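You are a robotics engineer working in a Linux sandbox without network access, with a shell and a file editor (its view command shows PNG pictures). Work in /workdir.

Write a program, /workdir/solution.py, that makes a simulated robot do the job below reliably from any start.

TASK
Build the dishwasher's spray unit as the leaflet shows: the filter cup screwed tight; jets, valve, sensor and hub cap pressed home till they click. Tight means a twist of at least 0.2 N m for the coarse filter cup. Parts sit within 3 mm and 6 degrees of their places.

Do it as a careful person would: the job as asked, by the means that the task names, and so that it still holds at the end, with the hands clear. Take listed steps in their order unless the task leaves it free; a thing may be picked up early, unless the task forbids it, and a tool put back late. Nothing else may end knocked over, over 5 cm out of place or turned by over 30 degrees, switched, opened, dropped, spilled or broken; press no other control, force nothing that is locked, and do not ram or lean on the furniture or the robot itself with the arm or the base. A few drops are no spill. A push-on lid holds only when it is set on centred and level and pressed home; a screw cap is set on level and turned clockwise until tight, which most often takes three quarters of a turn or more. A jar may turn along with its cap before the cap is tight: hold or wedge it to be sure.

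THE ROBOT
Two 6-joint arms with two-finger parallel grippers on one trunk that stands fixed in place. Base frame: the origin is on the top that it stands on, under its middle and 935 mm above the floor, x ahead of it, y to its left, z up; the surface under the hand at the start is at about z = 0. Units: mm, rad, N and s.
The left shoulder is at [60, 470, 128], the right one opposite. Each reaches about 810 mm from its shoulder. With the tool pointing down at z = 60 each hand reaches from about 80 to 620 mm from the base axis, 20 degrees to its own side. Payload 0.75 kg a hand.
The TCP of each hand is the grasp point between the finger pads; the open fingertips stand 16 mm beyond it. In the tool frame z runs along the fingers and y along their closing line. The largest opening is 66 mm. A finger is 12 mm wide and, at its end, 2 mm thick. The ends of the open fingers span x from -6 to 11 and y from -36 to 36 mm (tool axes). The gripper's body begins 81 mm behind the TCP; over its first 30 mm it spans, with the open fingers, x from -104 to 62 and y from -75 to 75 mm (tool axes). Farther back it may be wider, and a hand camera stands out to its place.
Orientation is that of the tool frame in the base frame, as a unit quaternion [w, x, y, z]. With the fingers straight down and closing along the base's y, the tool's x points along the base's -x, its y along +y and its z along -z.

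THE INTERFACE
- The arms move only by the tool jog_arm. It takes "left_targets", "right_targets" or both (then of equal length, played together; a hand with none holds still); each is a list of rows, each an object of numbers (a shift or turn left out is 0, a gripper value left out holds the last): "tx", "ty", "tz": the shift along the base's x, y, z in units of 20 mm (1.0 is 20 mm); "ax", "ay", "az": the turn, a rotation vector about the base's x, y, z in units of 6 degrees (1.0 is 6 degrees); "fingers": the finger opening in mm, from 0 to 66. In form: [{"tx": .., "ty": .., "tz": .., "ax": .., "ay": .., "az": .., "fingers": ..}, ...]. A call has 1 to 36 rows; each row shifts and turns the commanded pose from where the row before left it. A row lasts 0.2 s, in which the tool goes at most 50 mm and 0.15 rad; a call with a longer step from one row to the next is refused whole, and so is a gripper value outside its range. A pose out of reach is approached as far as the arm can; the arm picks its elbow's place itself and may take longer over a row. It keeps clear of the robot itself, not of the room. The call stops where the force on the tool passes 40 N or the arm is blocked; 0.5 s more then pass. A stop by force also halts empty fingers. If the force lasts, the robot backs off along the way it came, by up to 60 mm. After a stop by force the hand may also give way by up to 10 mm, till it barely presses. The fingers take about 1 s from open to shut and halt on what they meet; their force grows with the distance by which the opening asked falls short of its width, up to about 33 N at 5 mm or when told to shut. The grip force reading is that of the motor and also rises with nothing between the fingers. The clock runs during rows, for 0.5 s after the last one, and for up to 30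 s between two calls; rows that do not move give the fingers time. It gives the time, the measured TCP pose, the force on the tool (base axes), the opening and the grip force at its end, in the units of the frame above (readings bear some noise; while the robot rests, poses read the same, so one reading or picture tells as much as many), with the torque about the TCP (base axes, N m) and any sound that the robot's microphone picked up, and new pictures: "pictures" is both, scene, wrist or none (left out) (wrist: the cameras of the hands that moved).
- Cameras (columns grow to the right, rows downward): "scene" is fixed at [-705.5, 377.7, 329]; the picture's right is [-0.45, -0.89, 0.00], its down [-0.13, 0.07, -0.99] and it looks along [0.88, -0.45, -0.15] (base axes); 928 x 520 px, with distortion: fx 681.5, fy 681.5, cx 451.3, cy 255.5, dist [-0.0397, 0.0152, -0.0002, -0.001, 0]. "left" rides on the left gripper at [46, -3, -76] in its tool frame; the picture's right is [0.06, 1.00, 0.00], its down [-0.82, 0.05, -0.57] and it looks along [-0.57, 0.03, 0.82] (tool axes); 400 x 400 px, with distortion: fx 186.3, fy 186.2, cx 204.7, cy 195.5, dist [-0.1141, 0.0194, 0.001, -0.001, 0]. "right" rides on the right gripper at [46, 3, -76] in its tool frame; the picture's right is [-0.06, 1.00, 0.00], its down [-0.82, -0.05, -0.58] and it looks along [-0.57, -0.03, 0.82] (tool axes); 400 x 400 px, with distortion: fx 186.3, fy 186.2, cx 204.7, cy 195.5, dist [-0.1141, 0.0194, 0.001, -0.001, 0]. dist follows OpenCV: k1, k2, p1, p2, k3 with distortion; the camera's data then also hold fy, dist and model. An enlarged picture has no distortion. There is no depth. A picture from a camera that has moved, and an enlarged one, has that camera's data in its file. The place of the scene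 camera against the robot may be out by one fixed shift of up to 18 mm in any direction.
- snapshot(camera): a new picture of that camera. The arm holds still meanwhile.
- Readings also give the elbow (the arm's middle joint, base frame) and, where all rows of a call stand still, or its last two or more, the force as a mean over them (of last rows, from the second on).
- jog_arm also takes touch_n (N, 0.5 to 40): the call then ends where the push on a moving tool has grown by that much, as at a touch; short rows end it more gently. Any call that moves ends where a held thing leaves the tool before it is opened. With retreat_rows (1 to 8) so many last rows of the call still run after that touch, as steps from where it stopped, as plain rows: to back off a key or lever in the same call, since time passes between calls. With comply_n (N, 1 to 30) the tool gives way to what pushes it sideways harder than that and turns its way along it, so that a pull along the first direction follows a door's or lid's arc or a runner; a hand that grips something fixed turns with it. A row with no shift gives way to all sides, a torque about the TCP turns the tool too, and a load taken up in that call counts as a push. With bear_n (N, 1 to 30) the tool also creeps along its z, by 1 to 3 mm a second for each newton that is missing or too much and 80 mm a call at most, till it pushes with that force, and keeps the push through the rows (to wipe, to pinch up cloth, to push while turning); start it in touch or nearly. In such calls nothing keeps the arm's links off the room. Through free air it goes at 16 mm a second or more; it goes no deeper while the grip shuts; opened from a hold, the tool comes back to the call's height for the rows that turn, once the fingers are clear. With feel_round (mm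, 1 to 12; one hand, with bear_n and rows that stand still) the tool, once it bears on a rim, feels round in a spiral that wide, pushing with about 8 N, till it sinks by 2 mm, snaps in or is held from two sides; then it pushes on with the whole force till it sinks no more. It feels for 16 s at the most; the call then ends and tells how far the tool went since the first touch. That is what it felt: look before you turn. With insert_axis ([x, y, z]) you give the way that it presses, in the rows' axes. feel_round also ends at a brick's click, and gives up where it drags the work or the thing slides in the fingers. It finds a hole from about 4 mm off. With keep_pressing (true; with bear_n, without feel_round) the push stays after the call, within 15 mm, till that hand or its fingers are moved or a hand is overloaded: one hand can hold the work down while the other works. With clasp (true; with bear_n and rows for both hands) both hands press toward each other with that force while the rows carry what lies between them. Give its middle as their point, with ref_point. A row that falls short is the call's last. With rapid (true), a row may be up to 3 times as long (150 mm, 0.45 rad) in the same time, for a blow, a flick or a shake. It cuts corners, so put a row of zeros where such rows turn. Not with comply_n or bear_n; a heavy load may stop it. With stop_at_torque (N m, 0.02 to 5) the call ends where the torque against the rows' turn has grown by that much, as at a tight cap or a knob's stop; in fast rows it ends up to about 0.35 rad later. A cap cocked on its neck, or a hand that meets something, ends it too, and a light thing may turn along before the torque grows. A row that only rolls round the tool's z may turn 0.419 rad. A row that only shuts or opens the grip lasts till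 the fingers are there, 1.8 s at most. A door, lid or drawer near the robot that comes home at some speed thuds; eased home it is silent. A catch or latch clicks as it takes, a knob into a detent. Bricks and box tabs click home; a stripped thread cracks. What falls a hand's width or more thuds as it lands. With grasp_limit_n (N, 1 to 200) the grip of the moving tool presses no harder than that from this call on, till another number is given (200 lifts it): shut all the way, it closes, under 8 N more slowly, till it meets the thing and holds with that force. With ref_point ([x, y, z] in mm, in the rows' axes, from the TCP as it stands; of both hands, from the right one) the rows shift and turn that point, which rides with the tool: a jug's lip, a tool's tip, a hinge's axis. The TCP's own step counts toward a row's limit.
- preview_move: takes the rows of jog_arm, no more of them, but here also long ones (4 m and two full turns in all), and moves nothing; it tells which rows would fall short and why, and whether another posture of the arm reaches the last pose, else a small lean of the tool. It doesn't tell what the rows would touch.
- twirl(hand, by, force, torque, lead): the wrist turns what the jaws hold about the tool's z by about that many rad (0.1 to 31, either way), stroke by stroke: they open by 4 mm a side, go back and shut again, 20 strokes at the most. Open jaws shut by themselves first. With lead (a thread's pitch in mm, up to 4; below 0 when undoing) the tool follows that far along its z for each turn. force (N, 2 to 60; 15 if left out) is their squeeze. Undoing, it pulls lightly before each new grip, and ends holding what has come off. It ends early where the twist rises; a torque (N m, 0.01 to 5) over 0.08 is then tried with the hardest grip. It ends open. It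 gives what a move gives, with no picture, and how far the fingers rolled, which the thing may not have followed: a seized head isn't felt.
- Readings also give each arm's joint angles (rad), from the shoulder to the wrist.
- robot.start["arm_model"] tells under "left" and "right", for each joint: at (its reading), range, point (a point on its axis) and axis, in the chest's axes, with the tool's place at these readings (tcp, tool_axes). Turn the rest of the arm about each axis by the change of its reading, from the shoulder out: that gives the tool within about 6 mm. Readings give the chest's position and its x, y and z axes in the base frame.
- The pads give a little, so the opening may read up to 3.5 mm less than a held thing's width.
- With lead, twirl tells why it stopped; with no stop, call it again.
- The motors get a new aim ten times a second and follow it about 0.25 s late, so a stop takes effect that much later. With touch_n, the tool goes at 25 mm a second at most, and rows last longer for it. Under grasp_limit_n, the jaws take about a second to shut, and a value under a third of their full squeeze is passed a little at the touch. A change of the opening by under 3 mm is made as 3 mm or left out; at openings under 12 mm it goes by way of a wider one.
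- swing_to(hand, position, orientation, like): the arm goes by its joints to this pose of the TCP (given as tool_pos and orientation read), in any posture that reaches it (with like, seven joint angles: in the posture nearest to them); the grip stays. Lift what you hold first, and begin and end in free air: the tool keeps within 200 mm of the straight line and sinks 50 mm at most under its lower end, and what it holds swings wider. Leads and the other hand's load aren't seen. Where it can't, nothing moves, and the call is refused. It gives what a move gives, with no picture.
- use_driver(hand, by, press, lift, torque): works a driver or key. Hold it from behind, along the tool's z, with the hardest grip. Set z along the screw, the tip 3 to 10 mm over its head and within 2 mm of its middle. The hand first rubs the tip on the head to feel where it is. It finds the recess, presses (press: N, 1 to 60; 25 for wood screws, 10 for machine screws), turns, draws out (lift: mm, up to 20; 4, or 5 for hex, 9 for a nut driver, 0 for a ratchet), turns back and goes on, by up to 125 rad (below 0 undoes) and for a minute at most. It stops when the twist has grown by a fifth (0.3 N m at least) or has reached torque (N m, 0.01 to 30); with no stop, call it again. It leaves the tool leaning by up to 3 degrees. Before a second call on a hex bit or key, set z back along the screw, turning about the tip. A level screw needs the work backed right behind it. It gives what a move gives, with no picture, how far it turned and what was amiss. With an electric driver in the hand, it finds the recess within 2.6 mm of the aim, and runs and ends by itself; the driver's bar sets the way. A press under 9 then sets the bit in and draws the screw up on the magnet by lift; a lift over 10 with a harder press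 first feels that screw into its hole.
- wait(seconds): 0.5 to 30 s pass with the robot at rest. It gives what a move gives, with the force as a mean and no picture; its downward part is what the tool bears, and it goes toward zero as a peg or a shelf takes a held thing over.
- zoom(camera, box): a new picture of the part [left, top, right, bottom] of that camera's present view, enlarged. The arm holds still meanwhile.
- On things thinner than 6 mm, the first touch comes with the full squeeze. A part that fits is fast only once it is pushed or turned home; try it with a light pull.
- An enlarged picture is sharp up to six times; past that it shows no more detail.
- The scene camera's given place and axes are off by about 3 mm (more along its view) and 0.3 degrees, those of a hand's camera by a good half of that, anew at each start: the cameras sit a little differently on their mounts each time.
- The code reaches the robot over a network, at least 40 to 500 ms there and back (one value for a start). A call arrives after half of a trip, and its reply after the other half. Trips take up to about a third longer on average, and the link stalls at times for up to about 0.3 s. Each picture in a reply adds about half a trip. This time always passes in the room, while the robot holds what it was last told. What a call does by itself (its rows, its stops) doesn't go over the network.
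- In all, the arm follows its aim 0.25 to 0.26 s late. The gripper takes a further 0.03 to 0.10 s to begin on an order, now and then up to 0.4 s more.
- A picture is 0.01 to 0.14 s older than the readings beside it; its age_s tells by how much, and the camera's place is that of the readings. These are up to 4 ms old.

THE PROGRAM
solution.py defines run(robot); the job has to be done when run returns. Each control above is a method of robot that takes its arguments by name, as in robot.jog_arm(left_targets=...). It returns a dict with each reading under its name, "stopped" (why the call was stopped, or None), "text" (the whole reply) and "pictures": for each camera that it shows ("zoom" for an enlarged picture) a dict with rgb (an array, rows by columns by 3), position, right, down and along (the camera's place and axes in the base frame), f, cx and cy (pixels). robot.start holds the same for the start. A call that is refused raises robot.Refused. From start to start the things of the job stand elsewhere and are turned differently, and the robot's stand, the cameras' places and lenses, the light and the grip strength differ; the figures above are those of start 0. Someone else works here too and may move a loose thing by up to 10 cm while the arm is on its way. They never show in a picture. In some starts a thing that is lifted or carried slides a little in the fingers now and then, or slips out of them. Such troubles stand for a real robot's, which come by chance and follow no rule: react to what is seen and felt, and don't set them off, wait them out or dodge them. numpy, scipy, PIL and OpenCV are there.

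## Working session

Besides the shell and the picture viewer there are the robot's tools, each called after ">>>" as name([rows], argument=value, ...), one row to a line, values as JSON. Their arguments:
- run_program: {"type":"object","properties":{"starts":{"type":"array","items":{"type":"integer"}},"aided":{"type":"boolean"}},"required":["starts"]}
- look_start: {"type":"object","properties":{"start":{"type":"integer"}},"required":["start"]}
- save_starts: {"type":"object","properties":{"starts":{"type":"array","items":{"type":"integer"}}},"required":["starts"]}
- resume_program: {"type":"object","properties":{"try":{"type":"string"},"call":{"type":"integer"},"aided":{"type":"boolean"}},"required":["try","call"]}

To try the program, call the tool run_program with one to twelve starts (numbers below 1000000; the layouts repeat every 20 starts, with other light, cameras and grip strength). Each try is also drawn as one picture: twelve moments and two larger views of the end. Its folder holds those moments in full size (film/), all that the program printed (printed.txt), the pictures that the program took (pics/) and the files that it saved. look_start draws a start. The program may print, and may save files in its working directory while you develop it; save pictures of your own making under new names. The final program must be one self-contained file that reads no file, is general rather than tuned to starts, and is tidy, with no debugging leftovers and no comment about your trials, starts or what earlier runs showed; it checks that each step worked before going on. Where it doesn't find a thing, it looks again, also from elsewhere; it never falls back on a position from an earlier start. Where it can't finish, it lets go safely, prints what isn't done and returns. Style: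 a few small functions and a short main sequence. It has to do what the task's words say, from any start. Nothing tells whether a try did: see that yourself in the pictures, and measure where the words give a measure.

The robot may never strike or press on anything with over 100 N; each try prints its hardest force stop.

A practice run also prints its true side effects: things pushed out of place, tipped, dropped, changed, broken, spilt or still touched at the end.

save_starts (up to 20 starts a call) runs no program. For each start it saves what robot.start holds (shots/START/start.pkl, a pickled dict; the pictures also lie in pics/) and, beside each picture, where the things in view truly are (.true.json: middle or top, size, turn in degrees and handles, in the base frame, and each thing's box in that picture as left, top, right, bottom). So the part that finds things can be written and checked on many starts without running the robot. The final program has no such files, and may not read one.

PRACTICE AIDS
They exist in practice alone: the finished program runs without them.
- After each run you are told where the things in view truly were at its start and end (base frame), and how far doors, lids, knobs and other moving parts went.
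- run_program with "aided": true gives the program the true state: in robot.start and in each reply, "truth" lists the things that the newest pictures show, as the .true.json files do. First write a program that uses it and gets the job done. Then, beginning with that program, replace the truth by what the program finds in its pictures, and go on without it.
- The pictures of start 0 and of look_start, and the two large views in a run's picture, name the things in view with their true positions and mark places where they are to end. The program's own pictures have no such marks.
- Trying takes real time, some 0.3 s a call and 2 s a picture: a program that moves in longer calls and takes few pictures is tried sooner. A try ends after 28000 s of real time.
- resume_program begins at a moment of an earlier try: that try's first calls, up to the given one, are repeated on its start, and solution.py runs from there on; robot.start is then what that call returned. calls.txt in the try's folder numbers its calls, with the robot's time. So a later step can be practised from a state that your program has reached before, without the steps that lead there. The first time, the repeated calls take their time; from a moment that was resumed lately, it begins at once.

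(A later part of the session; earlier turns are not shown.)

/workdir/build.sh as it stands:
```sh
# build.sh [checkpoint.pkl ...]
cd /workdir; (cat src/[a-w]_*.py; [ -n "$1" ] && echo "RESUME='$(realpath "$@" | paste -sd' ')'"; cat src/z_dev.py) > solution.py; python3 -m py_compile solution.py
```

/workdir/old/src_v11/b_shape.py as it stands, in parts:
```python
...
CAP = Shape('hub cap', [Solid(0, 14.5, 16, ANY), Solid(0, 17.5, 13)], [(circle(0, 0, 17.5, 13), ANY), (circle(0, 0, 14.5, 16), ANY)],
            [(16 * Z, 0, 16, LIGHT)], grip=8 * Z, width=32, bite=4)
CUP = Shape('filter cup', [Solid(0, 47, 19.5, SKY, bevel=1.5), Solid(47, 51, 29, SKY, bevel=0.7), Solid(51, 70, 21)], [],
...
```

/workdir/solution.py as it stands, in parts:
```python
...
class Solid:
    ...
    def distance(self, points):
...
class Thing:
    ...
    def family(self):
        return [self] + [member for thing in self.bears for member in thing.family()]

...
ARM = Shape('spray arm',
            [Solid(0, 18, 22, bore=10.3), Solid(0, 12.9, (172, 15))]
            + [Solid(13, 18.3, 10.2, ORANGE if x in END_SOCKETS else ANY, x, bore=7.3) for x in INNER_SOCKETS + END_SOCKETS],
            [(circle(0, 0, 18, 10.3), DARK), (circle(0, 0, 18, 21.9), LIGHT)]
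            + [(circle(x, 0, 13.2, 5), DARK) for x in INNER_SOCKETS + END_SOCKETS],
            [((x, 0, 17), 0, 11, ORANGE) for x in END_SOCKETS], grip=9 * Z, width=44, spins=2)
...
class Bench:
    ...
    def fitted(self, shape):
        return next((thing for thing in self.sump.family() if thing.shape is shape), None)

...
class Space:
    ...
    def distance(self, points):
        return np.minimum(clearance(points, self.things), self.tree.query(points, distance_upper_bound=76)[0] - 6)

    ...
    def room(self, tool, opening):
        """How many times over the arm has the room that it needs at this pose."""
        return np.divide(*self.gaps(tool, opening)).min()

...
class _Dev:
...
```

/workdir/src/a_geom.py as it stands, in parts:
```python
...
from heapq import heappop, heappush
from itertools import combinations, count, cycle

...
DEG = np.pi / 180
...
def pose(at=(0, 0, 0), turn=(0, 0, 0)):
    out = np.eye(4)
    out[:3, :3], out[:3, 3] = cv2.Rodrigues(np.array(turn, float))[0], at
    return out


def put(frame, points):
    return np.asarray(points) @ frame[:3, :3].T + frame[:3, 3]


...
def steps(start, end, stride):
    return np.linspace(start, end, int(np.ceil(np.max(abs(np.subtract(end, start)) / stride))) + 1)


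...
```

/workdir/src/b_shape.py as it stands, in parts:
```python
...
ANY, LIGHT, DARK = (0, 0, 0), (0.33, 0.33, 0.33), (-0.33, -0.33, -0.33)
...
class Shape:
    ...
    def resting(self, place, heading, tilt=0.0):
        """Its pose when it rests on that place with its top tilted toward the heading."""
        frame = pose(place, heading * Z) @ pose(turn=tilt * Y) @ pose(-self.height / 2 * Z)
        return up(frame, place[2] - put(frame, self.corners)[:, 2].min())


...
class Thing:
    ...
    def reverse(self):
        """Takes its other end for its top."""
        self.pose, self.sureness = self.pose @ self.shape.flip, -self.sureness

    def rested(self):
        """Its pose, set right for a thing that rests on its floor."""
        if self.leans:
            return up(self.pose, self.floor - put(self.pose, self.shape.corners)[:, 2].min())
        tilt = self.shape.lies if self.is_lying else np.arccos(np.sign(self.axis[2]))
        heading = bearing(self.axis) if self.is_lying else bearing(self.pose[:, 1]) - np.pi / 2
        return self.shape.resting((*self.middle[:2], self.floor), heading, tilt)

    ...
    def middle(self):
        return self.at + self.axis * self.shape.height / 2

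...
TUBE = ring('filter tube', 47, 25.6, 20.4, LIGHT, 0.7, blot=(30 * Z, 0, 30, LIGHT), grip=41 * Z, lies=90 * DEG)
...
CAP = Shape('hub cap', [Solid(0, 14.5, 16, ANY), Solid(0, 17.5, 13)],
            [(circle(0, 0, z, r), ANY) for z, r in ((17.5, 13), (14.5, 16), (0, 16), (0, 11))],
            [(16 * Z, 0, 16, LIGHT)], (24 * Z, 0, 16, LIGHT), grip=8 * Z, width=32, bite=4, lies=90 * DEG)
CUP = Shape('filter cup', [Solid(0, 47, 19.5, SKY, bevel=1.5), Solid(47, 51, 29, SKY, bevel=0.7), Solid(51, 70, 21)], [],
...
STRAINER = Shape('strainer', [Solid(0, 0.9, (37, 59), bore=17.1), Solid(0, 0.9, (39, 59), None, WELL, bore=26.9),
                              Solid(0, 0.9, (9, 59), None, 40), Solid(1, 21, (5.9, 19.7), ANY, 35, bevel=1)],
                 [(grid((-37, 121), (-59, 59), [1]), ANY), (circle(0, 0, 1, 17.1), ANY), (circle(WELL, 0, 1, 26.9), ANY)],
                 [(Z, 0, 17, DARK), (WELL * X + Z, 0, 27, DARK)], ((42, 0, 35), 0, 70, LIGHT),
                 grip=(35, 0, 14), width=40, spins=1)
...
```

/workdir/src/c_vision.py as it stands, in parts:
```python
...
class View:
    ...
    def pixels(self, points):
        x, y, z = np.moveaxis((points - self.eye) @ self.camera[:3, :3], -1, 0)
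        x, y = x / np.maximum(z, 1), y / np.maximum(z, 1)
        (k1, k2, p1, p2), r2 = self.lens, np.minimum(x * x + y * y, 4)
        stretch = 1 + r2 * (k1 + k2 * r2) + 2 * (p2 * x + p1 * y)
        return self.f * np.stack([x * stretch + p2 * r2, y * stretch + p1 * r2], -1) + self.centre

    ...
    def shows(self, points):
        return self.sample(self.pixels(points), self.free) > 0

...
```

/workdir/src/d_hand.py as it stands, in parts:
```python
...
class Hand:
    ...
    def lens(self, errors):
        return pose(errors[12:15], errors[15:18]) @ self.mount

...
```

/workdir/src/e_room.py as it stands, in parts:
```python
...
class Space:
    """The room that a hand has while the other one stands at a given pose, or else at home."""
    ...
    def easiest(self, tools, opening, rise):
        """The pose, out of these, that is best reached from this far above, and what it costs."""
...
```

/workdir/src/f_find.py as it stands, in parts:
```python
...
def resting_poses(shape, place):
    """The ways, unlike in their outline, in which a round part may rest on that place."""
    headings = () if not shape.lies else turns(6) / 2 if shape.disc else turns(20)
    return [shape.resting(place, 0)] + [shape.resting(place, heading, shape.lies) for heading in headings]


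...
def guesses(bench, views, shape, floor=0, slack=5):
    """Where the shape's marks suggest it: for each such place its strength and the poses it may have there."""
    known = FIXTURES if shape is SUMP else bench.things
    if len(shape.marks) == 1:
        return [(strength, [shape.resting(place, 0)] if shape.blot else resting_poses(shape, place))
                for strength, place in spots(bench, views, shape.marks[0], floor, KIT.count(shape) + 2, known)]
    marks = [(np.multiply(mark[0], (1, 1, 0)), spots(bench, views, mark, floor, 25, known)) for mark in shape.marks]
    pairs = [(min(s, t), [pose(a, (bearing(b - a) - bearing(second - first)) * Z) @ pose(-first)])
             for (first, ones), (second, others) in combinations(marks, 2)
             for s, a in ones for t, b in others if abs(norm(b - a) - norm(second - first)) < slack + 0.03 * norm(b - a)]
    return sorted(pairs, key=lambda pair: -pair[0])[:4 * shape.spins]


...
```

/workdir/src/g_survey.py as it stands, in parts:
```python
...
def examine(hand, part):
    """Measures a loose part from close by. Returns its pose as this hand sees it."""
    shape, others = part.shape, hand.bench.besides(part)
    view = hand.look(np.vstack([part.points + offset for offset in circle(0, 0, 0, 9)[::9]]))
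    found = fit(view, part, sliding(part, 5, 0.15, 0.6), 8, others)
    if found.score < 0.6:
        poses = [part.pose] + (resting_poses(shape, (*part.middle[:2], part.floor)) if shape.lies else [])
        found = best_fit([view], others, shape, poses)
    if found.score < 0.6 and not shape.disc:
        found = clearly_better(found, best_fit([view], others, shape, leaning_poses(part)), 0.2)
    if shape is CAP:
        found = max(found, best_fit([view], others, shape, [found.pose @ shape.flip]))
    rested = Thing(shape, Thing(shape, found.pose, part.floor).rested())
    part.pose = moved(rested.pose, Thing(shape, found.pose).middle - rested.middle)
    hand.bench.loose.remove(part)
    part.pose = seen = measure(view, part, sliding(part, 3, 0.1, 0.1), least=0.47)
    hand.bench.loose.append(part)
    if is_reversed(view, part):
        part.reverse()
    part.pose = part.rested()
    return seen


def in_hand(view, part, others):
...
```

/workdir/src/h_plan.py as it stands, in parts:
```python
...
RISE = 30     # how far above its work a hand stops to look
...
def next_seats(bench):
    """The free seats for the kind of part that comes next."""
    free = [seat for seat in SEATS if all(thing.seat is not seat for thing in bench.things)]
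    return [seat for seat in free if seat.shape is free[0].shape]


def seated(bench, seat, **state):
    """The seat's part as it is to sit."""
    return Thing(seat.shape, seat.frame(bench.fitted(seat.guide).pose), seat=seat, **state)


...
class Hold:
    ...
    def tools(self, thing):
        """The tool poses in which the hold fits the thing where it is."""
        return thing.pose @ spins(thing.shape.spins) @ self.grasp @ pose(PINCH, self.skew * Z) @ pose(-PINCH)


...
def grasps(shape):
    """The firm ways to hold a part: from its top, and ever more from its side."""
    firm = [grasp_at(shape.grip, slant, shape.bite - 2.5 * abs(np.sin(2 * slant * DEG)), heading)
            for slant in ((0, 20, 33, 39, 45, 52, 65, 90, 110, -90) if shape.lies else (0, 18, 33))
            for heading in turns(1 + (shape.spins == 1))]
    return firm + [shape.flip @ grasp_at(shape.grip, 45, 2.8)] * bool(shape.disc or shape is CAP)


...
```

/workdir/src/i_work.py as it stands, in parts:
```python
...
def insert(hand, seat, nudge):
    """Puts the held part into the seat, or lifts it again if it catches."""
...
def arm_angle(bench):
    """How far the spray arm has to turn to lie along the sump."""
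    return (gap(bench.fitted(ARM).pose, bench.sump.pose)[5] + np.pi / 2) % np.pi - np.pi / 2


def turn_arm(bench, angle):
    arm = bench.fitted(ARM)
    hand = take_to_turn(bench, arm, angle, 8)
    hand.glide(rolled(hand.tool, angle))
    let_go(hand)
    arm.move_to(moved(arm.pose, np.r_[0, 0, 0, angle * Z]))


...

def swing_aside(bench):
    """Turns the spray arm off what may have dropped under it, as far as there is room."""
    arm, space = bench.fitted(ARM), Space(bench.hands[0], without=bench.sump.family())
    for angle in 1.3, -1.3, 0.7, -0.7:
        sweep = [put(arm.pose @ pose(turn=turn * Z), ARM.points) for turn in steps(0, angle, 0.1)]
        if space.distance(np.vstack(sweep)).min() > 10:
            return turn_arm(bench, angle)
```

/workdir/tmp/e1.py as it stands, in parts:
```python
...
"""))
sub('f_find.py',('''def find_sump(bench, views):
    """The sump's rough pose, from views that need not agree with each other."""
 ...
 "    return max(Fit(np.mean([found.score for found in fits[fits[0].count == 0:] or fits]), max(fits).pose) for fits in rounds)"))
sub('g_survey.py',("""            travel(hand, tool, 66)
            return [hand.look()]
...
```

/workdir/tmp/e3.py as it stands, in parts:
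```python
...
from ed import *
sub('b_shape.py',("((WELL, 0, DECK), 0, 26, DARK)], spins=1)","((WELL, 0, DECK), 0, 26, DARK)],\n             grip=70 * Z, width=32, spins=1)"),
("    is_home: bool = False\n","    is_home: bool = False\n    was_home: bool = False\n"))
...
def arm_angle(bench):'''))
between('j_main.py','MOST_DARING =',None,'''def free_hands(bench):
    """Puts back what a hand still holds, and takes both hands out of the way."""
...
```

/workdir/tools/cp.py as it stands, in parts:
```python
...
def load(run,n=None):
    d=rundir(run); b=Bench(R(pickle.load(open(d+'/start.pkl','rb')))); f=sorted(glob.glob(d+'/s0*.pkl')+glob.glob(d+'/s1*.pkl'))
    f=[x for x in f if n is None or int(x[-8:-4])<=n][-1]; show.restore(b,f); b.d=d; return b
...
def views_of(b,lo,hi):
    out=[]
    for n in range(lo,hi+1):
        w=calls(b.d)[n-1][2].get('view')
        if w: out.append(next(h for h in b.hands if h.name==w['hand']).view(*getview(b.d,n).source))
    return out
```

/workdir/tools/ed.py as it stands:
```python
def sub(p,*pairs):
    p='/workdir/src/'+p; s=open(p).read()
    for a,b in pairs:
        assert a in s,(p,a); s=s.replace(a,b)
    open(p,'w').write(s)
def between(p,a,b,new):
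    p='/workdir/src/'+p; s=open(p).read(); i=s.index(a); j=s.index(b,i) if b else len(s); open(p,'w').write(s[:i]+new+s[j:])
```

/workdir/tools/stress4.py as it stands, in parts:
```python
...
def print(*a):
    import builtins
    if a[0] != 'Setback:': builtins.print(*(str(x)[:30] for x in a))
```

>>> resume_program(try="045_start121", call=739)

```text
start 121: the program ran to its end; ended at 1912 s after 290 calls; force stops 0; side effects: none; picture: runs/047_start121/film.png
truly, at the start (base frame, mm): dishwasher sump middle [252.0, -54.0, 67.0], turned -178.0 degrees; fine filter tube middle [410.0, -244.0, 23.0], turned -7.0 degrees; flat strainer middle [392.0, -444.0, 10.0], turned -89.0 degrees; hub seal middle [402.0, -65.0, 4.0], turned -161.0 degrees; bearing ring middle [238.0, -473.0, 5.0], turned -75.0 degrees; bare spray arm middle [503.0, -229.0, 9.0], turned -88.0 degrees; thrust ring middle [245.0, -202.0, 4.0], turned -140.0 degrees; drain check valve middle [220.0, 76.0, 12.0], turned -95.0 degrees; water sensor middle [317.0, 127.0, 10.0], turned 142.0 degrees; coarse filter cup middle [259.0, -327.0, 26.0], turned 80.0 degrees; wash jet middle [66.0, 32.0, 7.0], turned -75.0 degrees; wash jet middle [387.0, 63.0, 7.0], turned 77.0 degrees; wash jet middle [182.0, 125.0, 7.0], turned 135.0 degrees; drive jet middle [296.0, 57.0, 7.0], turned 160.0 degrees; wash jet middle [380.0, 206.0, 7.0], turned -58.0 degrees; wash jet middle [372.0, 148.0, 7.0], turned 143.0 degrees
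truly, at the end (base frame, mm): dishwasher sump middle [251.0, -56.0, 67.0], turned -177.0 degrees; fine filter tube middle [195.0, -62.0, 35.0], turned 20.0 degrees; flat strainer middle [234.0, -60.0, 55.0], turned -177.0 degrees; hub seal middle [276.0, -59.0, 86.0], turned -148.0 degrees; bearing ring middle [276.0, -59.0, 95.0], turned 85.0 degrees; bare spray arm middle [276.0, -58.0, 109.0], turned 3.0 degrees; thrust ring middle [276.0, -58.0, 122.0], turned -114.0 degrees; drain check valve middle [338.0, -19.0, 57.0], turned 88.0 degrees; water sensor middle [342.0, -100.0, 59.0], turned -76.0 degrees; coarse filter cup middle [194.0, -62.0, 47.0], turned 145.0 degrees; wash jet middle [376.0, -317.0, 7.0], turned -150.0 degrees; wash jet middle [151.0, 180.0, 7.0], turned -60.0 degrees; wash jet middle [182.0, 125.0, 7.0], turned 135.0 degrees; drive jet middle [296.0, 57.0, 7.0], turned 160.0 degrees; wash jet middle [287.0, 270.0, 9.0], turned -59.0 degrees; wash jet middle [372.0, 148.0, 7.0], turned 143.0 degrees
Setback: no way to take the hub cap to its place
Setback: no way to take the hub cap to its place
Setback: no way to take the hub cap to its place
Setback: no way to take the hub cap to its place
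Setback: no way to take the hub cap to its place
Setback: no way to take the hub cap to its place
Setback: no way to take the hub cap to its place
Not done: hub cap, wash jet, wash jet, wash jet, wash jet, wash jet, wash jet, drive jet, drive jet
```

>>> resume_program(try="045_start129", call=294)

```text
start 129: the program ran to its end; ended at 1291 s after 323 calls; force stops 0; side effects: none; picture: runs/048_start129/film.png
truly, at the start (base frame, mm): dishwasher sump middle [261.0, -129.0, 67.0], turned -170.0 degrees; fine filter tube middle [381.0, -303.0, 23.0], turned 126.0 degrees; flat strainer middle [391.0, -450.0, 10.0], turned -85.0 degrees; hub seal middle [246.0, 265.0, 4.0], turned -94.0 degrees; bearing ring middle [239.0, -456.0, 5.0], turned -92.0 degrees; bare spray arm middle [508.0, -216.0, 9.0], turned -85.0 degrees; thrust ring middle [434.0, -175.0, 4.0], turned -50.0 degrees; drain check valve middle [226.0, 42.0, 12.0], turned -72.0 degrees; water sensor middle [308.0, 33.0, 10.0], turned -63.0 degrees; coarse filter cup middle [258.0, -392.0, 35.0], turned -90.0 degrees; wash jet middle [412.0, -115.0, 7.0], turned -153.0 degrees; wash jet middle [334.0, 157.0, 7.0], turned 23.0 degrees; wash jet middle [290.0, 333.0, 7.0], turned 113.0 degrees; drive jet middle [375.0, 0.0, 7.0], turned -176.0 degrees; wash jet middle [363.0, 48.0, 7.0], turned 51.0 degrees; wash jet middle [232.0, 115.0, 7.0], turned 68.0 degrees
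truly, at the end (base frame, mm): dishwasher sump middle [261.0, -129.0, 67.0], turned -169.0 degrees; fine filter tube middle [206.0, -147.0, 61.0], turned -175.0 degrees; flat strainer middle [391.0, -450.0, 10.0], turned -85.0 degrees; hub seal middle [246.0, 265.0, 4.0], turned -94.0 degrees; bearing ring middle [239.0, -456.0, 5.0], turned -92.0 degrees; bare spray arm middle [508.0, -216.0, 9.0], turned -85.0 degrees; thrust ring middle [434.0, -175.0, 4.0], turned -50.0 degrees; drain check valve middle [343.0, -81.0, 57.0], turned -99.0 degrees; water sensor middle [358.0, -161.0, 59.0], turned -173.0 degrees; coarse filter cup middle [258.0, -392.0, 35.0], turned -90.0 degrees; wash jet middle [412.0, -115.0, 7.0], turned -153.0 degrees; wash jet middle [334.0, 157.0, 7.0], turned 23.0 degrees; wash jet middle [290.0, 333.0, 7.0], turned 113.0 degrees; drive jet middle [375.0, 0.0, 7.0], turned -176.0 degrees; wash jet middle [363.0, 48.0, 7.0], turned 51.0 degrees; wash jet middle [232.0, 115.0, 7.0], turned 68.0 degrees
Setback: the filter tube is not to be found
Setback: the fingers missed the filter tube
Setback: the filter tube is not where it was
Setback: the filter tube is not where it was
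Setback: the filter tube is not where it was
Setback: the filter tube is not where it was
Setback: the filter tube is not where it was
Not done: filter tube, strainer, filter cup, hub seal, bearing ring, spray arm, thrust ring, hub cap, wash jet, wash jet, wash jet, wash jet, wash jet, wash jet, drive jet, drive jet
```

```bash
cd /workdir; ./rg 046_start126 780 900 'push|above|lower|sump again|=== |close' 120 | head -30; echo; ./rg 047_start121 739 1100 'push|above|lower|sump again|=== |close' 120 | head -24; echo; ./rg 048_start129 294 520 'push|above|lower|sump again|=== |close' 120 | head -34
```

```text
782 arm again 0.66 [-1.1 0.1 -0.5 0 0 -0.2]
782 found 9 []
782 plan hub cap 0.42 (368,-227,up) > R0 > seat0
784 see hub cap 0.77 240 [0 0 -0.2 0 0 0 ]
784 plan hub cap 12.66 (368,-229,up) > R135 > (425,-225,-59) > R45 > seat0
786 see hub cap 0.71 240 [0 0 0 0 0 -0.]
788 at grasp [0 0.1 0.3 0.1 0.1 -0.2]
789 grip 30.60 33.10
791 see hub cap 0.68 193
791 in hand [0 0.5 0.9 0 -1.7 -0.1]
791 plan hub cap 11.35 R133 > (425,-225,119) > R45 > seat0
793 see hub cap 0.73 194
793 in hand [-0.3 0.4 0.1 0.7 0.6 1.7]
795 set down [0.1 0.7 0 0.1 0 -0.1]
797 plan hub cap 2.87 (425,-224,119) > R45 > seat0
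800 see hub cap 0.84 240 [0 0 0 0 0 0.]
803 at grasp [0.4 -0.4 0.3 0 -0.2 0 ]
804 grip 30.60 33.30
806 see hub cap 0.89 182
806 in hand [0.5 0.4 -0.3 0 0.1 0.1]
806 plan hub cap 1.30 R45 > seat0
808 see hub cap 0.81 182
808 in hand [0.1 0 -0.1 0 0.3 0.1]
809 see sump 0.60 36 [-0.4 -0.3 0.2 0 0 0 ]
821 * jog_arm heard: snap
825 FITTED hub cap True 0.88 240 [-0.1 0.1 -0.4 -0.1 0 0.1] guide 0.48 57 [0.4 0.2 -0.2]
825 END real 205 cpu 51

775 arm again 0.73 [0.2 0.8 -0.6 0 0 0 ]
775 found 9 []
775 TROUBLE no way to take the hub cap to its place
811 arm again 0.73 [0.7 1.3 -0.6 0 0 -0.1]
811 found 9 []
811 TROUBLE no way to take the hub cap to its place
816 see sump 0.77 119 [-0.1 -0.1 -0.2 0 0.1 -0.1]
818 in seat? hub cap 0.40 240 [0.2 0.6 -2.2 2.8 -2.8 0.1]
820 see sump 0.75 128 [0.4 -0.1 -0.1 -0.1 0.1 0 ]
822 see spray arm 0.73 211 [-0.1 0.7 -1.2 0 0.1 0 ]
825 grip 43.70 9.40
862 arm again 0.68 [0.3 0.3 -0.6 0 0 0 ]
862 found 9 []
862 TROUBLE no way to take the hub cap to its place
898 arm again 0.79 [0.9 0.4 -0.5 0 0 0.3]
898 found 9 []
898 TROUBLE no way to take the hub cap to its place
903 see sump 0.71 138 [-0.3 -0.1 0.3 0 0.1 0.1]
905 see spray arm 0.73 211 [0.1 0.6 -1.5 0.1 0 0 ]
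908 grip 43.70 9.10
945 arm again 0.72 [-0.3 0.8 -0.3 0 0 -0.5]
945 found 9 []
945 TROUBLE no way to take the hub cap to its place
950 see sump 0.81 116 [-0.4 0.1 -0.2 0 0.1 0 ]

330 found 15 ['filter tube']
330 TROUBLE the filter tube is not to be found
335 see sump 0.58 131 [0.1 0 -0.1 0 0 0 ]
337 in seat? filter tube 0.44 294 [-0.4 -0.2 0.3 0.8 0.5 0.1]
371 found 16 []
371 plan filter tube 10.70 (204,-141,-30) > R110 > (110,-270,180) > R45 > seat82
373 see filter tube 0.51 244 [-0.2 0.1 0 0 0 0.2]
375 at grasp [0 0.1 0.6 0 0.1 -0.2]
376 grip 16.80 32.70
376 TROUBLE the fingers missed the filter tube
381 see sump 0.60 130 [0 0 -0.2 0 0 0.1]
383 in seat? filter tube 0.46 294 [-0.1 -0.2 0.5 -0.5 1.3 0.2]
417 found 16 []
417 plan filter tube 1.25 (204,-147,-84) > R33 > seat82
419 see filter tube 0.74 340 [0 0 0 0.1 -1.3 1 ]
419 plan filter tube 1.22 (205,-148,-85) > R33 > seat82
421 see filter tube 0.79 234 [0.3 1.5 -1.2 0 0.1 0.1]
421 plan filter tube 1.17 (201,-143,up) > R20 > seat82
423 see filter tube 0.51 80 [-0.3 0.1 0 0 0 0.1]
423 plan filter tube 2.77 (194,-153,-169) > R52 > seat82
425 see filter tube 0.49 281 [0 -0.1 0 0 0 -0.1]
425 plan filter tube 2.78 (197,-158,123) > R45 > seat82
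427 see filter tube 0.48 80 [0 0.1 0.1 0 0 -0.2]
427 plan filter tube 3.01 (202,-168,-104) > R52 > seat82
430 see filter tube 0.33 80 [0.1 0.1 0 0 0 0.2]
430 TROUBLE the filter tube is not where it was
435 see sump 0.61 136 [-0.2 -0.1 -0.2 0 0 -0.1]
437 in seat? filter tube 0.48 295 [-0.6 -0.3 0.6 -0.5 0.9 0.1]
471 found 16 []
471 plan filter tube 1.37 (204,-144,-85) > R33 > seat82
473 see filter tube 0.74 346 [0 0 0 0 0 -0.]
473 plan filter tube 1.23 (205,-147,-85) > R33 > seat82
475 see filter tube 0.78 238 [0 0 0 0.1 -0.3 -0.4]
475 plan filter tube 1.24 (206,-147,up) > R0 > seat82
```

```bash
cd /workdir; python3 - <<'E'
import sys; sys.path.insert(0,'tools')
from ed import *
sub('g_survey.py',("""        part.reverse()
    part.pose = part.rested()
    return seen
""","""        part.reverse()
    if not (part.leans and part.floor):     # on the sump, it may hang in the well
        part.pose = part.rested()
    return seen
"""))
E
bash build.sh; grep 'cand hub cap' runs/047_start121/log.txt | awk '$1==862 || $1==898' | awk 'n[$1]++<3' | cut -c1-90; cat > /tmp/a.py <<'E'
import sys; sys.path.insert(0,'/workdir/tools')
from cp import *
np.set_printoptions(precision=2,suppress=True)
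b=load('047_start121',862); cap=[p for p in b.loose if p.shape is CAP][0]; print(cap.middle,cap.axis,cap.floor,arm_angle(b)/DEG)
seat=next_seats(b)[0]
for h in b.hands:
    sp=Space(h,without=[cap])
    print(h.name,[ (round(sp.easiest(Hold(h,g).tools(cap),43,RISE)[1],1),round(sp.easiest(Hold(h,g).tools(seated(b,seat)),43,RISE+8)[1],1)) for g in grasps(CAP)])
V=[v for v in views_of(b,826,862) if v.lens[0]]; p=cap.middle
V=sorted([v for v in V if v.shows(p[None])[0]],key=lambda v:norm(v.eye-p))[:4]
cv2.imwrite('/workdir/tmp/a.png',np.hstack([cv2.resize(cv2.getRectSubPix(np.ascontiguousarray(v.source[0]['rgb'][...,::-1]),(200,200),tuple(map(float,v.pixels(p)))),(300,300),interpolation=cv2.INTER_CUBIC) for v in V]))
E
python3 /tmp/a.py 2>&1 | sed 's/np.float64//g'
```

```text
 862 1576.0 .cand hub cap 13.33 0.72 [ 651.4 -566.7   16. ] True
 862 1576.0 .cand hub cap 6.06 0.63 [311.  -89.1  53.8] True
 862 1576.0 .cand hub cap 5.53 0.66 [318.3 -87.8  61. ] True
[ 651.36 -566.7    16.  ] [ 0.89  0.45 -0.  ] 0 74.40567258437785
left [(inf, inf), (inf, (1.1)), (inf, (1.2)), (inf, (1.4)), (inf, (1.6)), (inf, (1.9)), (inf, inf), (inf, inf), (inf, inf), (inf, inf), (inf, inf)]
right [(inf, (0.3)), (inf, (0.6)), (inf, (0.9)), (inf, (1.2)), (inf, (1.4)), (inf, (1.7)), (inf, inf), (inf, inf), (inf, inf), (inf, inf), (inf, inf)]
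```

View /workdir/tmp/a.png

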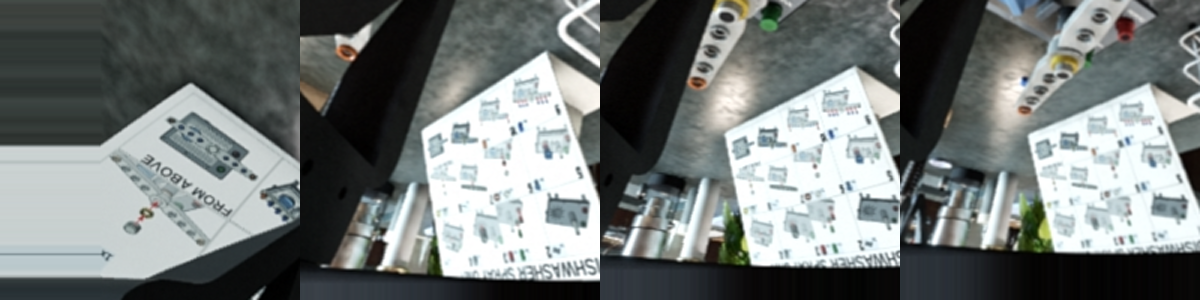

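```bash
cd /workdir; python3 - <<'E'
import sys; sys.path.insert(0,'tools')
from ed import *
sub('b_shape.py',("[(16 * Z, 0, 16, LIGHT)], (24 * Z, 0, 16, LIGHT), grip","[(16 * Z, 0, 16, LIGHT)], grip"))
sub('f_find.py',("[shape.resting(place, 0)] if shape.blot else resting_poses(shape, place))","[shape.resting(place, 0)] if shape in (TUBE, CAP) else resting_poses(shape, place))"))
E
R=runs/045_start; bash build.sh ${R}126/s0746.pkl ${R}128/s0574.pkl ${R}134/s0543.pkl ${R}121/s0739.pkl ${R}129/s0294.pkl; cat >> solution.py <<'E'
FORGET=True
STEPS=7
_adv2 = advance
def advance(b):
    return bool(b.fitted(CAP) and b.fitted(CAP).is_home and abs(arm_angle(b)) < .1 or b.fitted(TUBE) and not b.fitted(STRAINER)) or _adv2(b)
E
python3 -m py_compile solution.py; printf '%s\n' 047_start121:862:cap | timeout 570 xargs -P2 -n1 python3 - <<'E' 2>&1 | tail -3
E
```

```text
(no output)
```

>>> resume_program(try="045_start121", call=739)

```text
start 121: the program ran to its end; ended at 1916 s after 290 calls; force stops 0; side effects: none; picture: runs/049_start121/film.png
truly, at the start (base frame, mm): dishwasher sump middle [252.0, -54.0, 67.0], turned -178.0 degrees; fine filter tube middle [410.0, -244.0, 23.0], turned -7.0 degrees; flat strainer middle [392.0, -444.0, 10.0], turned -89.0 degrees; hub seal middle [402.0, -65.0, 4.0], turned -161.0 degrees; bearing ring middle [238.0, -473.0, 5.0], turned -75.0 degrees; bare spray arm middle [503.0, -229.0, 9.0], turned -88.0 degrees; thrust ring middle [245.0, -202.0, 4.0], turned -140.0 degrees; drain check valve middle [220.0, 76.0, 12.0], turned -95.0 degrees; water sensor middle [317.0, 127.0, 10.0], turned 142.0 degrees; coarse filter cup middle [259.0, -327.0, 26.0], turned 80.0 degrees; wash jet middle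 [66.0, 32.0, 7.0], turned -75.0 degrees; wash jet middle [387.0, 63.0, 7.0], turned 77.0 degrees; wash jet middle [182.0, 125.0, 7.0], turned 135.0 degrees; drive jet middle [296.0, 57.0, 7.0], turned 160.0 degrees; wash jet middle [380.0, 206.0, 7.0], turned -58.0 degrees; wash jet middle [372.0, 148.0, 7.0], turned 143.0 degrees
truly, at the end (base frame, mm): dishwasher sump middle [251.0, -56.0, 67.0], turned -177.0 degrees; fine filter tube middle [195.0, -62.0, 35.0], turned 20.0 degrees; flat strainer middle [234.0, -60.0, 55.0], turned -177.0 degrees; hub seal middle [276.0, -59.0, 86.0], turned -148.0 degrees; bearing ring middle [276.0, -58.0, 95.0], turned 84.0 degrees; bare spray arm middle [276.0, -58.0, 109.0], turned 3.0 degrees; thrust ring middle [276.0, -58.0, 122.0], turned -114.0 degrees; drain check valve middle [338.0, -19.0, 57.0], turned 88.0 degrees; water sensor middle [342.0, -100.0, 59.0], turned -76.0 degrees; coarse filter cup middle [194.0, -63.0, 47.0], turned 145.0 degrees; wash jet middle [376.0, -317.0, 7.0], turned -150.0 degrees; wash jet middle [151.0, 180.0, 7.0], turned -60.0 degrees; wash jet middle [182.0, 125.0, 7.0], turned 135.0 degrees; drive jet middle [296.0, 57.0, 7.0], turned 160.0 degrees; wash jet middle [287.0, 270.0, 9.0], turned -59.0 degrees; wash jet middle [372.0, 148.0, 7.0], turned 143.0 degrees
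Setback: no way to take the hub cap to its place
Setback: no way to take the hub cap to its place
Setback: no way to take the hub cap to its place
Setback: no way to take the hub cap to its place
Setback: no way to take the hub cap to its place
Setback: no way to take the hub cap to its place
Setback: no way to take the hub cap to its place
Not done: hub cap, wash jet, wash jet, wash jet, wash jet, wash jet, wash jet, drive jet, drive jet
```

>>> resume_program(try="045_start129", call=294)

```text
start 129: the program ran to its end; ended at 874 s after 144 calls; force stops 0; side effects: none; picture: runs/050_start129/film.png
truly, at the start (base frame, mm): dishwasher sump middle [261.0, -129.0, 67.0], turned -170.0 degrees; fine filter tube middle [381.0, -303.0, 23.0], turned 126.0 degrees; flat strainer middle [391.0, -450.0, 10.0], turned -85.0 degrees; hub seal middle [246.0, 265.0, 4.0], turned -94.0 degrees; bearing ring middle [239.0, -456.0, 5.0], turned -92.0 degrees; bare spray arm middle [508.0, -216.0, 9.0], turned -85.0 degrees; thrust ring middle [434.0, -175.0, 4.0], turned -50.0 degrees; drain check valve middle [226.0, 42.0, 12.0], turned -72.0 degrees; water sensor middle [308.0, 33.0, 10.0], turned -63.0 degrees; coarse filter cup middle [258.0, -392.0, 35.0], turned -90.0 degrees; wash jet middle [412.0, -115.0, 7.0], turned -153.0 degrees; wash jet middle [334.0, 157.0, 7.0], turned 23.0 degrees; wash jet middle [290.0, 333.0, 7.0], turned 113.0 degrees; drive jet middle [375.0, 0.0, 7.0], turned -176.0 degrees; wash jet middle [363.0, 48.0, 7.0], turned 51.0 degrees; wash jet middle [232.0, 115.0, 7.0], turned 68.0 degrees
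truly, at the end (base frame, mm): dishwasher sump middle [261.0, -129.0, 67.0], turned -169.0 degrees; fine filter tube middle [206.0, -143.0, 35.0], turned -152.0 degrees; flat strainer middle [391.0, -450.0, 10.0], turned -85.0 degrees; hub seal middle [246.0, 265.0, 4.0], turned -94.0 degrees; bare spray arm middle [508.0, -216.0, 9.0], turned -85.0 degrees; thrust ring middle [434.0, -175.0, 4.0], turned -50.0 degrees; drain check valve middle [343.0, -81.0, 57.0], turned -99.0 degrees; water sensor middle [358.0, -161.0, 59.0], turned -173.0 degrees; coarse filter cup middle [258.0, -392.0, 35.0], turned -90.0 degrees; wash jet middle [412.0, -115.0, 7.0], turned -153.0 degrees; wash jet middle [334.0, 157.0, 7.0], turned 23.0 degrees; wash jet middle [290.0, 333.0, 7.0], turned 113.0 degrees; drive jet middle [375.0, 0.0, 7.0], turned -176.0 degrees; wash jet middle [363.0, 48.0, 7.0], turned 51.0 degrees; wash jet middle [232.0, 115.0, 7.0], turned 68.0 degrees; wash jet middle [435.0, -37.0, 7.0], turned -163.0 degrees
Setback: the filter tube is not where it was
Setback: the filter tube is not where it was
The spray unit is built.
```

```bash
cd /workdir; grep 'cand hub cap' runs/049_start121/log.txt | awk 'n[$1]++<3' | cut -c1-90 | head -18; ./rg 049_start121 739 960 'push|above|lower|sump again|=== |close|see ' 120 | head -24
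```

```text
 775 1410.3 .cand hub cap 14.85 0.73 [312.9 -91.1  53.8] True
 775 1410.3 .cand hub cap 1.87 0.44 [ 313.4 -143.9    8.7] True
 775 1410.3 .cand hub cap 0.99 0.39 [277.7 -80.6  53.8] True
 862 1572.3 .cand hub cap 10.42 0.69 [312.3 -93.8  53.8] True
 862 1572.3 .cand hub cap 4.92 0.56 [ 652.3 -576.9    8.8] True
 862 1572.3 .cand hub cap 4.21 0.55 [ 611.3 -558.9    8.7] True
 986 1815.7 .cand hub cap 13.77 0.73 [312.4 -91.1  53.7] True
 986 1815.7 .cand hub cap 1.57 0.44 [336.9  14.3  53.8] True
 986 1815.7 .cand hub cap 1.39 0.41 [263.7 -73.5  53.8] True
775 arm again 0.75 [0.6 0.9 -0.6 0 0 -0.2]
775 found 9 []
775 TROUBLE no way to take the hub cap to its place
811 arm again 0.74 [0.7 1 -0.7 0 0 0.2]
811 found 9 []
811 TROUBLE no way to take the hub cap to its place
818 in seat? hub cap 0.39 240 [-0.3 0.3 0.6 2.9 -3.3 -0.1]
825 grip 43.70 9.20
862 arm again 0.67 [0 -0.5 -0.8 0 0 0 ]
862 found 9 []
862 TROUBLE no way to take the hub cap to its place
898 arm again 0.78 [-2.5 -1.4 -0.6 0 0 -0.9]
898 found 9 []
898 TROUBLE no way to take the hub cap to its place
908 grip 43.70 9.60
945 arm again 0.72 [0.1 0.1 -0.6 0 0 0.5]
945 found 9 []
945 TROUBLE no way to take the hub cap to its place
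952 in seat? hub cap 0.42 240 [-1.1 0.4 8.7 8.4 -25 44.8]
```

```bash
cd /workdir; python3 - <<'E'
import sys; sys.path.insert(0,'tools')
from ed import *
s=open('src/i_work.py').read(); i=s.index('def swing_aside')
s=s[:i]+'''def swing_aside(bench, angle):
    """Turns the spray arm off what may have dropped under it: to that angle to the sump, or as far as there is room."""
    arm, space = bench.fitted(ARM), Space(bench.hands[0], without=bench.sump.family())
    free = takewhile(lambda turn: space.distance(put(arm.pose @ pose(turn=turn * Z), ARM.points)).min() > 2,
                     steps(0, arm_angle(bench) + angle, 0.1))
    turn_arm(bench, max(free, key=abs, default=0))
'''
open('src/i_work.py','w').write(s)
sub('a_geom.py',('count, cycle','count, cycle, takewhile'))
sub('j_main.py',('swing_aside(bench)','swing_aside(bench, 0.9 * (4 - bench.setbacks))'))
E
R=runs/045_start; bash build.sh ${R}121/s0739.pkl runs/041_start103/$(ls runs/041_start103 | grep '^s0' | awk '{n=substr($1,2,4)+0; if (n>826 && !d++) print}'); grep ^RESUME solution.py; cat >> solution.py <<'E'
STEPS=7
_adv2 = advance
def advance(b):
    if not hasattr(_Dev, 'had'): _Dev.had = len(b.sump.family())
    return bool(len(b.sump.family()) > _Dev.had + 1) or _adv2(b)
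E
python3 -m py_compile solution.py; ./rg 041_start103 815 1100 'push|above|lower|sump again|=== |close|see |grip|in hand|disc|at grasp' 120 | head -20
```

```text
RESUME='/workdir/runs/045_start121/s0739.pkl /workdir/runs/041_start103/s0865.pkl'
818 plan wash jet 0.58 R0 > seat-85
826 prop left [0.6 0.1 0.8 0 0 -0.1]
826 DROP wash jet 7 11 ['travel']
827 * jog_arm heard: thud
827 DROPPED at [354.7 -190.5 158.4]
827 TROUBLE forced drop of wash jet
865 arm again 0.58 [-0.1 0.6 0 0 0 -0.3]
865 found 3 ['wash jet']
865 plan wash jet 10.88 (271,313,5) > L90 > (110,180,-59) > R52 > seat-85
873 plan wash jet 10.61 L90 > (110,180,-59) > R52 > seat-85
878 set down [0.4 0.9 0.5 0 -0.1 0.1]
880 plan wash jet 3.36 (110,180,-59) > R52 > seat-85
883 plan wash jet 10.99 (109,181,120) > L90 > (200,135,-150) > R52 > seat-85
893 plan wash jet 10.74 L90 > (200,135,-150) > R52 > seat-85
897 set down [-0.5 0.4 -0.1 0.2 0.1 -0.1]
899 plan wash jet 3.33 (199,135,-150) > R52 > seat-85
909 plan wash jet 2.01 R52 > seat-85
918 prop left [-0.6 0.1 0.2 0 0.1 -0.3]
930 * jog_arm heard: snap
934 FITTED wash jet True 0.79 96 [0.3 -0.5 -0.2 -1 -0.9 0 ] guide 0.76 123 [0 0.3 -0.9]
```

```bash
cd /workdir; grep -E 'TROUBLE' runs/041_start103/log.txt | tail -8 | cut -c1-80; ls runs/041_start103/s1*.pkl runs/041_start103/s09*.pkl | xargs -n1 basename | tr '\n' ' '
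```

```text
 935 1977.2 TROUBLE the wash jet is not to be found
 971 2034.4 TROUBLE the wash jet is not to be found
1012 2110.3 TROUBLE the wash jet is not to be found
1053 2186.4 TROUBLE the wash jet is not to be found
1094 2262.0 TROUBLE the wash jet is not to be found
1135 2335.7 TROUBLE the wash jet is not to be found
1176 2410.9 TROUBLE the wash jet is not to be found
1217 2486.5 TROUBLE the wash jet is not to be found
s0935.pkl s0971.pkl s1012.pkl s1053.pkl s1094.pkl s1135.pkl s1176.pkl s1217.pkl 
```

```bash
cd /workdir; sed -i "s#041_start103/s0865.pkl#041_start103/s0935.pkl#" solution.py; python3 -m py_compile solution.py; grep ^RESUME solution.py
```

```text
RESUME='/workdir/runs/045_start121/s0739.pkl /workdir/runs/041_start103/s0935.pkl'
```

>>> resume_program(try="045_start121", call=739)

```text
start 121: the program ran to its end; ended at 1680 s after 181 calls; force stops 0; side effects: none; picture: runs/051_start121/film.png
truly, at the start (base frame, mm): dishwasher sump middle [252.0, -54.0, 67.0], turned -178.0 degrees; fine filter tube middle [410.0, -244.0, 23.0], turned -7.0 degrees; flat strainer middle [392.0, -444.0, 10.0], turned -89.0 degrees; hub seal middle [402.0, -65.0, 4.0], turned -161.0 degrees; bearing ring middle [238.0, -473.0, 5.0], turned -75.0 degrees; bare spray arm middle [503.0, -229.0, 9.0], turned -88.0 degrees; thrust ring middle [245.0, -202.0, 4.0], turned -140.0 degrees; drain check valve middle [220.0, 76.0, 12.0], turned -95.0 degrees; water sensor middle [317.0, 127.0, 10.0], turned 142.0 degrees; coarse filter cup middle [259.0, -327.0, 26.0], turned 80.0 degrees; wash jet middle [66.0, 32.0, 7.0], turned -75.0 degrees; wash jet middle [387.0, 63.0, 7.0], turned 77.0 degrees; wash jet middle [182.0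, 125.0, 7.0], turned 135.0 degrees; drive jet middle [296.0, 57.0, 7.0], turned 160.0 degrees; wash jet middle [380.0, 206.0, 7.0], turned -58.0 degrees; wash jet middle [372.0, 148.0, 7.0], turned 143.0 degrees
truly, at the end (base frame, mm): dishwasher sump middle [251.0, -56.0, 67.0], turned -177.0 degrees; fine filter tube middle [195.0, -62.0, 35.0], turned 20.0 degrees; flat strainer middle [234.0, -60.0, 55.0], turned -177.0 degrees; bare spray arm middle [276.0, -58.0, 109.0], turned 2.0 degrees; drain check valve middle [338.0, -19.0, 57.0], turned 88.0 degrees; water sensor middle [342.0, -100.0, 59.0], turned -76.0 degrees; coarse filter cup middle [194.0, -63.0, 47.0], turned 145.0 degrees; wash jet middle [376.0, -317.0, 7.0], turned -150.0 degrees; wash jet middle [151.0, 180.0, 7.0], turned -60.0 degrees; wash jet middle [326.0, -56.0, 123.0], turned -62.0 degrees; drive jet middle [296.0, 57.0, 7.0], turned 160.0 degrees; wash jet middle [287.0, 270.0, 9.0], turned -59.0 degrees; wash jet middle [372.0, 148.0, 7.0], turned 143.0 degrees; wash jet middle [248.0, 360.0, 7.0], turned -115.0 degrees; drive jet middle [244.0, 236.0, 7.0], turned -59.0 degrees; hub cap middle [276.0, -58.0, 135.0], turned -29.0 degrees
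Setback: no way to take the hub cap to its place
Setback: no way to take the hub cap to its place
Setback: no way to take the hub cap to its place
The spray unit is built.
```

>>> resume_program(try="041_start103", call=935)

```text
start 103: the program ran to its end; ended at 2555 s after 295 calls; force stops 0; side effects: none; picture: runs/052_start103/film.png
truly, at the start (base frame, mm): dishwasher sump middle [294.0, -103.0, 67.0], turned 127.0 degrees; fine filter tube middle [236.0, -299.0, 23.0], turned 176.0 degrees; flat strainer middle [389.0, -432.0, 10.0], turned -87.0 degrees; hub seal middle [252.0, 237.0, 4.0], turned 28.0 degrees; bearing ring middle [230.0, -397.0, 5.0], turned -81.0 degrees; bare spray arm middle [493.0, -230.0, 9.0], turned -91.0 degrees; thrust ring middle [311.0, -285.0, 4.0], turned -99.0 degrees; drain check valve middle [230.0, 63.0, 12.0], turned -95.0 degrees; water sensor middle [303.0, 141.0, 10.0], turned 40.0 degrees; coarse filter cup middle [417.0, -307.0, 26.0], turned -81.0 degrees; wash jet middle [454.0, -33.0, 7.0], turned -9.0 degrees; wash jet middle [351.0, 157.0, 7.0], turned 60.0 degrees; wash jet middle [275.0, 314.0, 7.0], turned 7.0 degrees; drive jet middle [254.0, 115.0, 7.0], turned -118.0 degrees; wash jet middle [399.0, 61.0, 7.0], turned -83.0 degrees; wash jet middle [307.0, 183.0, 7.0], turned 0.0 degrees
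truly, at the end (base frame, mm): dishwasher sump middle [294.0, -103.0, 67.0], turned 127.0 degrees; fine filter tube middle [257.0, -60.0, 35.0], turned -146.0 degrees; flat strainer middle [280.0, -92.0, 55.0], turned 127.0 degrees; hub seal middle [306.0, -126.0, 86.0], turned -161.0 degrees; bearing ring middle [307.0, -125.0, 95.0], turned -51.0 degrees; bare spray arm middle [307.0, -125.0, 109.0], turned -2.0 degrees; thrust ring middle [307.0, -125.0, 122.0], turned 124.0 degrees; drain check valve middle [374.0, -155.0, 57.0], turned -125.0 degrees; water sensor middle [308.0, -204.0, 59.0], turned -24.0 degrees; coarse filter cup middle [257.0, -60.0, 47.0], turned 125.0 degrees; wash jet middle [427.0, -128.0, 123.0], turned 7.0 degrees; wash jet middle [257.0, -123.0, 123.0], turned 112.0 degrees; wash jet middle [392.0, -127.0, 123.0], turned 11.0 degrees; drive jet middle [254.0, 115.0, 7.0], turned -118.0 degrees; wash jet middle [187.0, -121.0, 123.0], turned -136.0 degrees; wash jet middle [222.0, -122.0, 123.0], turned 90.0 degrees
Setback: the wash jet is not to be found
Setback: the wash jet is not to be found
Setback: the wash jet is not to be found
Setback: the wash jet is not to be found
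Setback: the wash jet is not to be found
Setback: the wash jet is not to be found
Setback: the wash jet is not to be found
The spray unit is built.
```

```bash
cd /workdir; cp -r src old/src_v12; ls runs/052_start103/map* | tr '\n' ' '; python3 - <<'E'
import cv2,numpy as np,glob,sys
sys.path.insert(0,'/workdir/tools')
from cp import *
M=sorted(glob.glob('/workdir/runs/052_start103/map*.png')); hi=int(M[2][-8:-4])
b=load('052_start103',hi); V=[v for v in views_of(b,hi-37,hi) if v.lens[0]][-16:]
print(len(V),[(t.shape.name,t.middle.round()) for t in b.loose])
cv2.imwrite('/workdir/tmp/a.png',np.vstack([np.hstack([cv2.resize(v.source[0]['rgb'][...,::-1],(360,360)) for v in V[i:i+4]]) for i in (0,4,8,12)]))
E
```

```text
runs/052_start103/map0971.png runs/052_start103/map1012.png runs/052_start103/map1065.png runs/052_start103/map1107.png runs/052_start103/map1148.png runs/052_start103/map1189.png runs/052_start103/map1230.png 16 [('drive jet', array([251., 116.,   7.])), ('drive jet', array([336., 338.,   7.]))]
```

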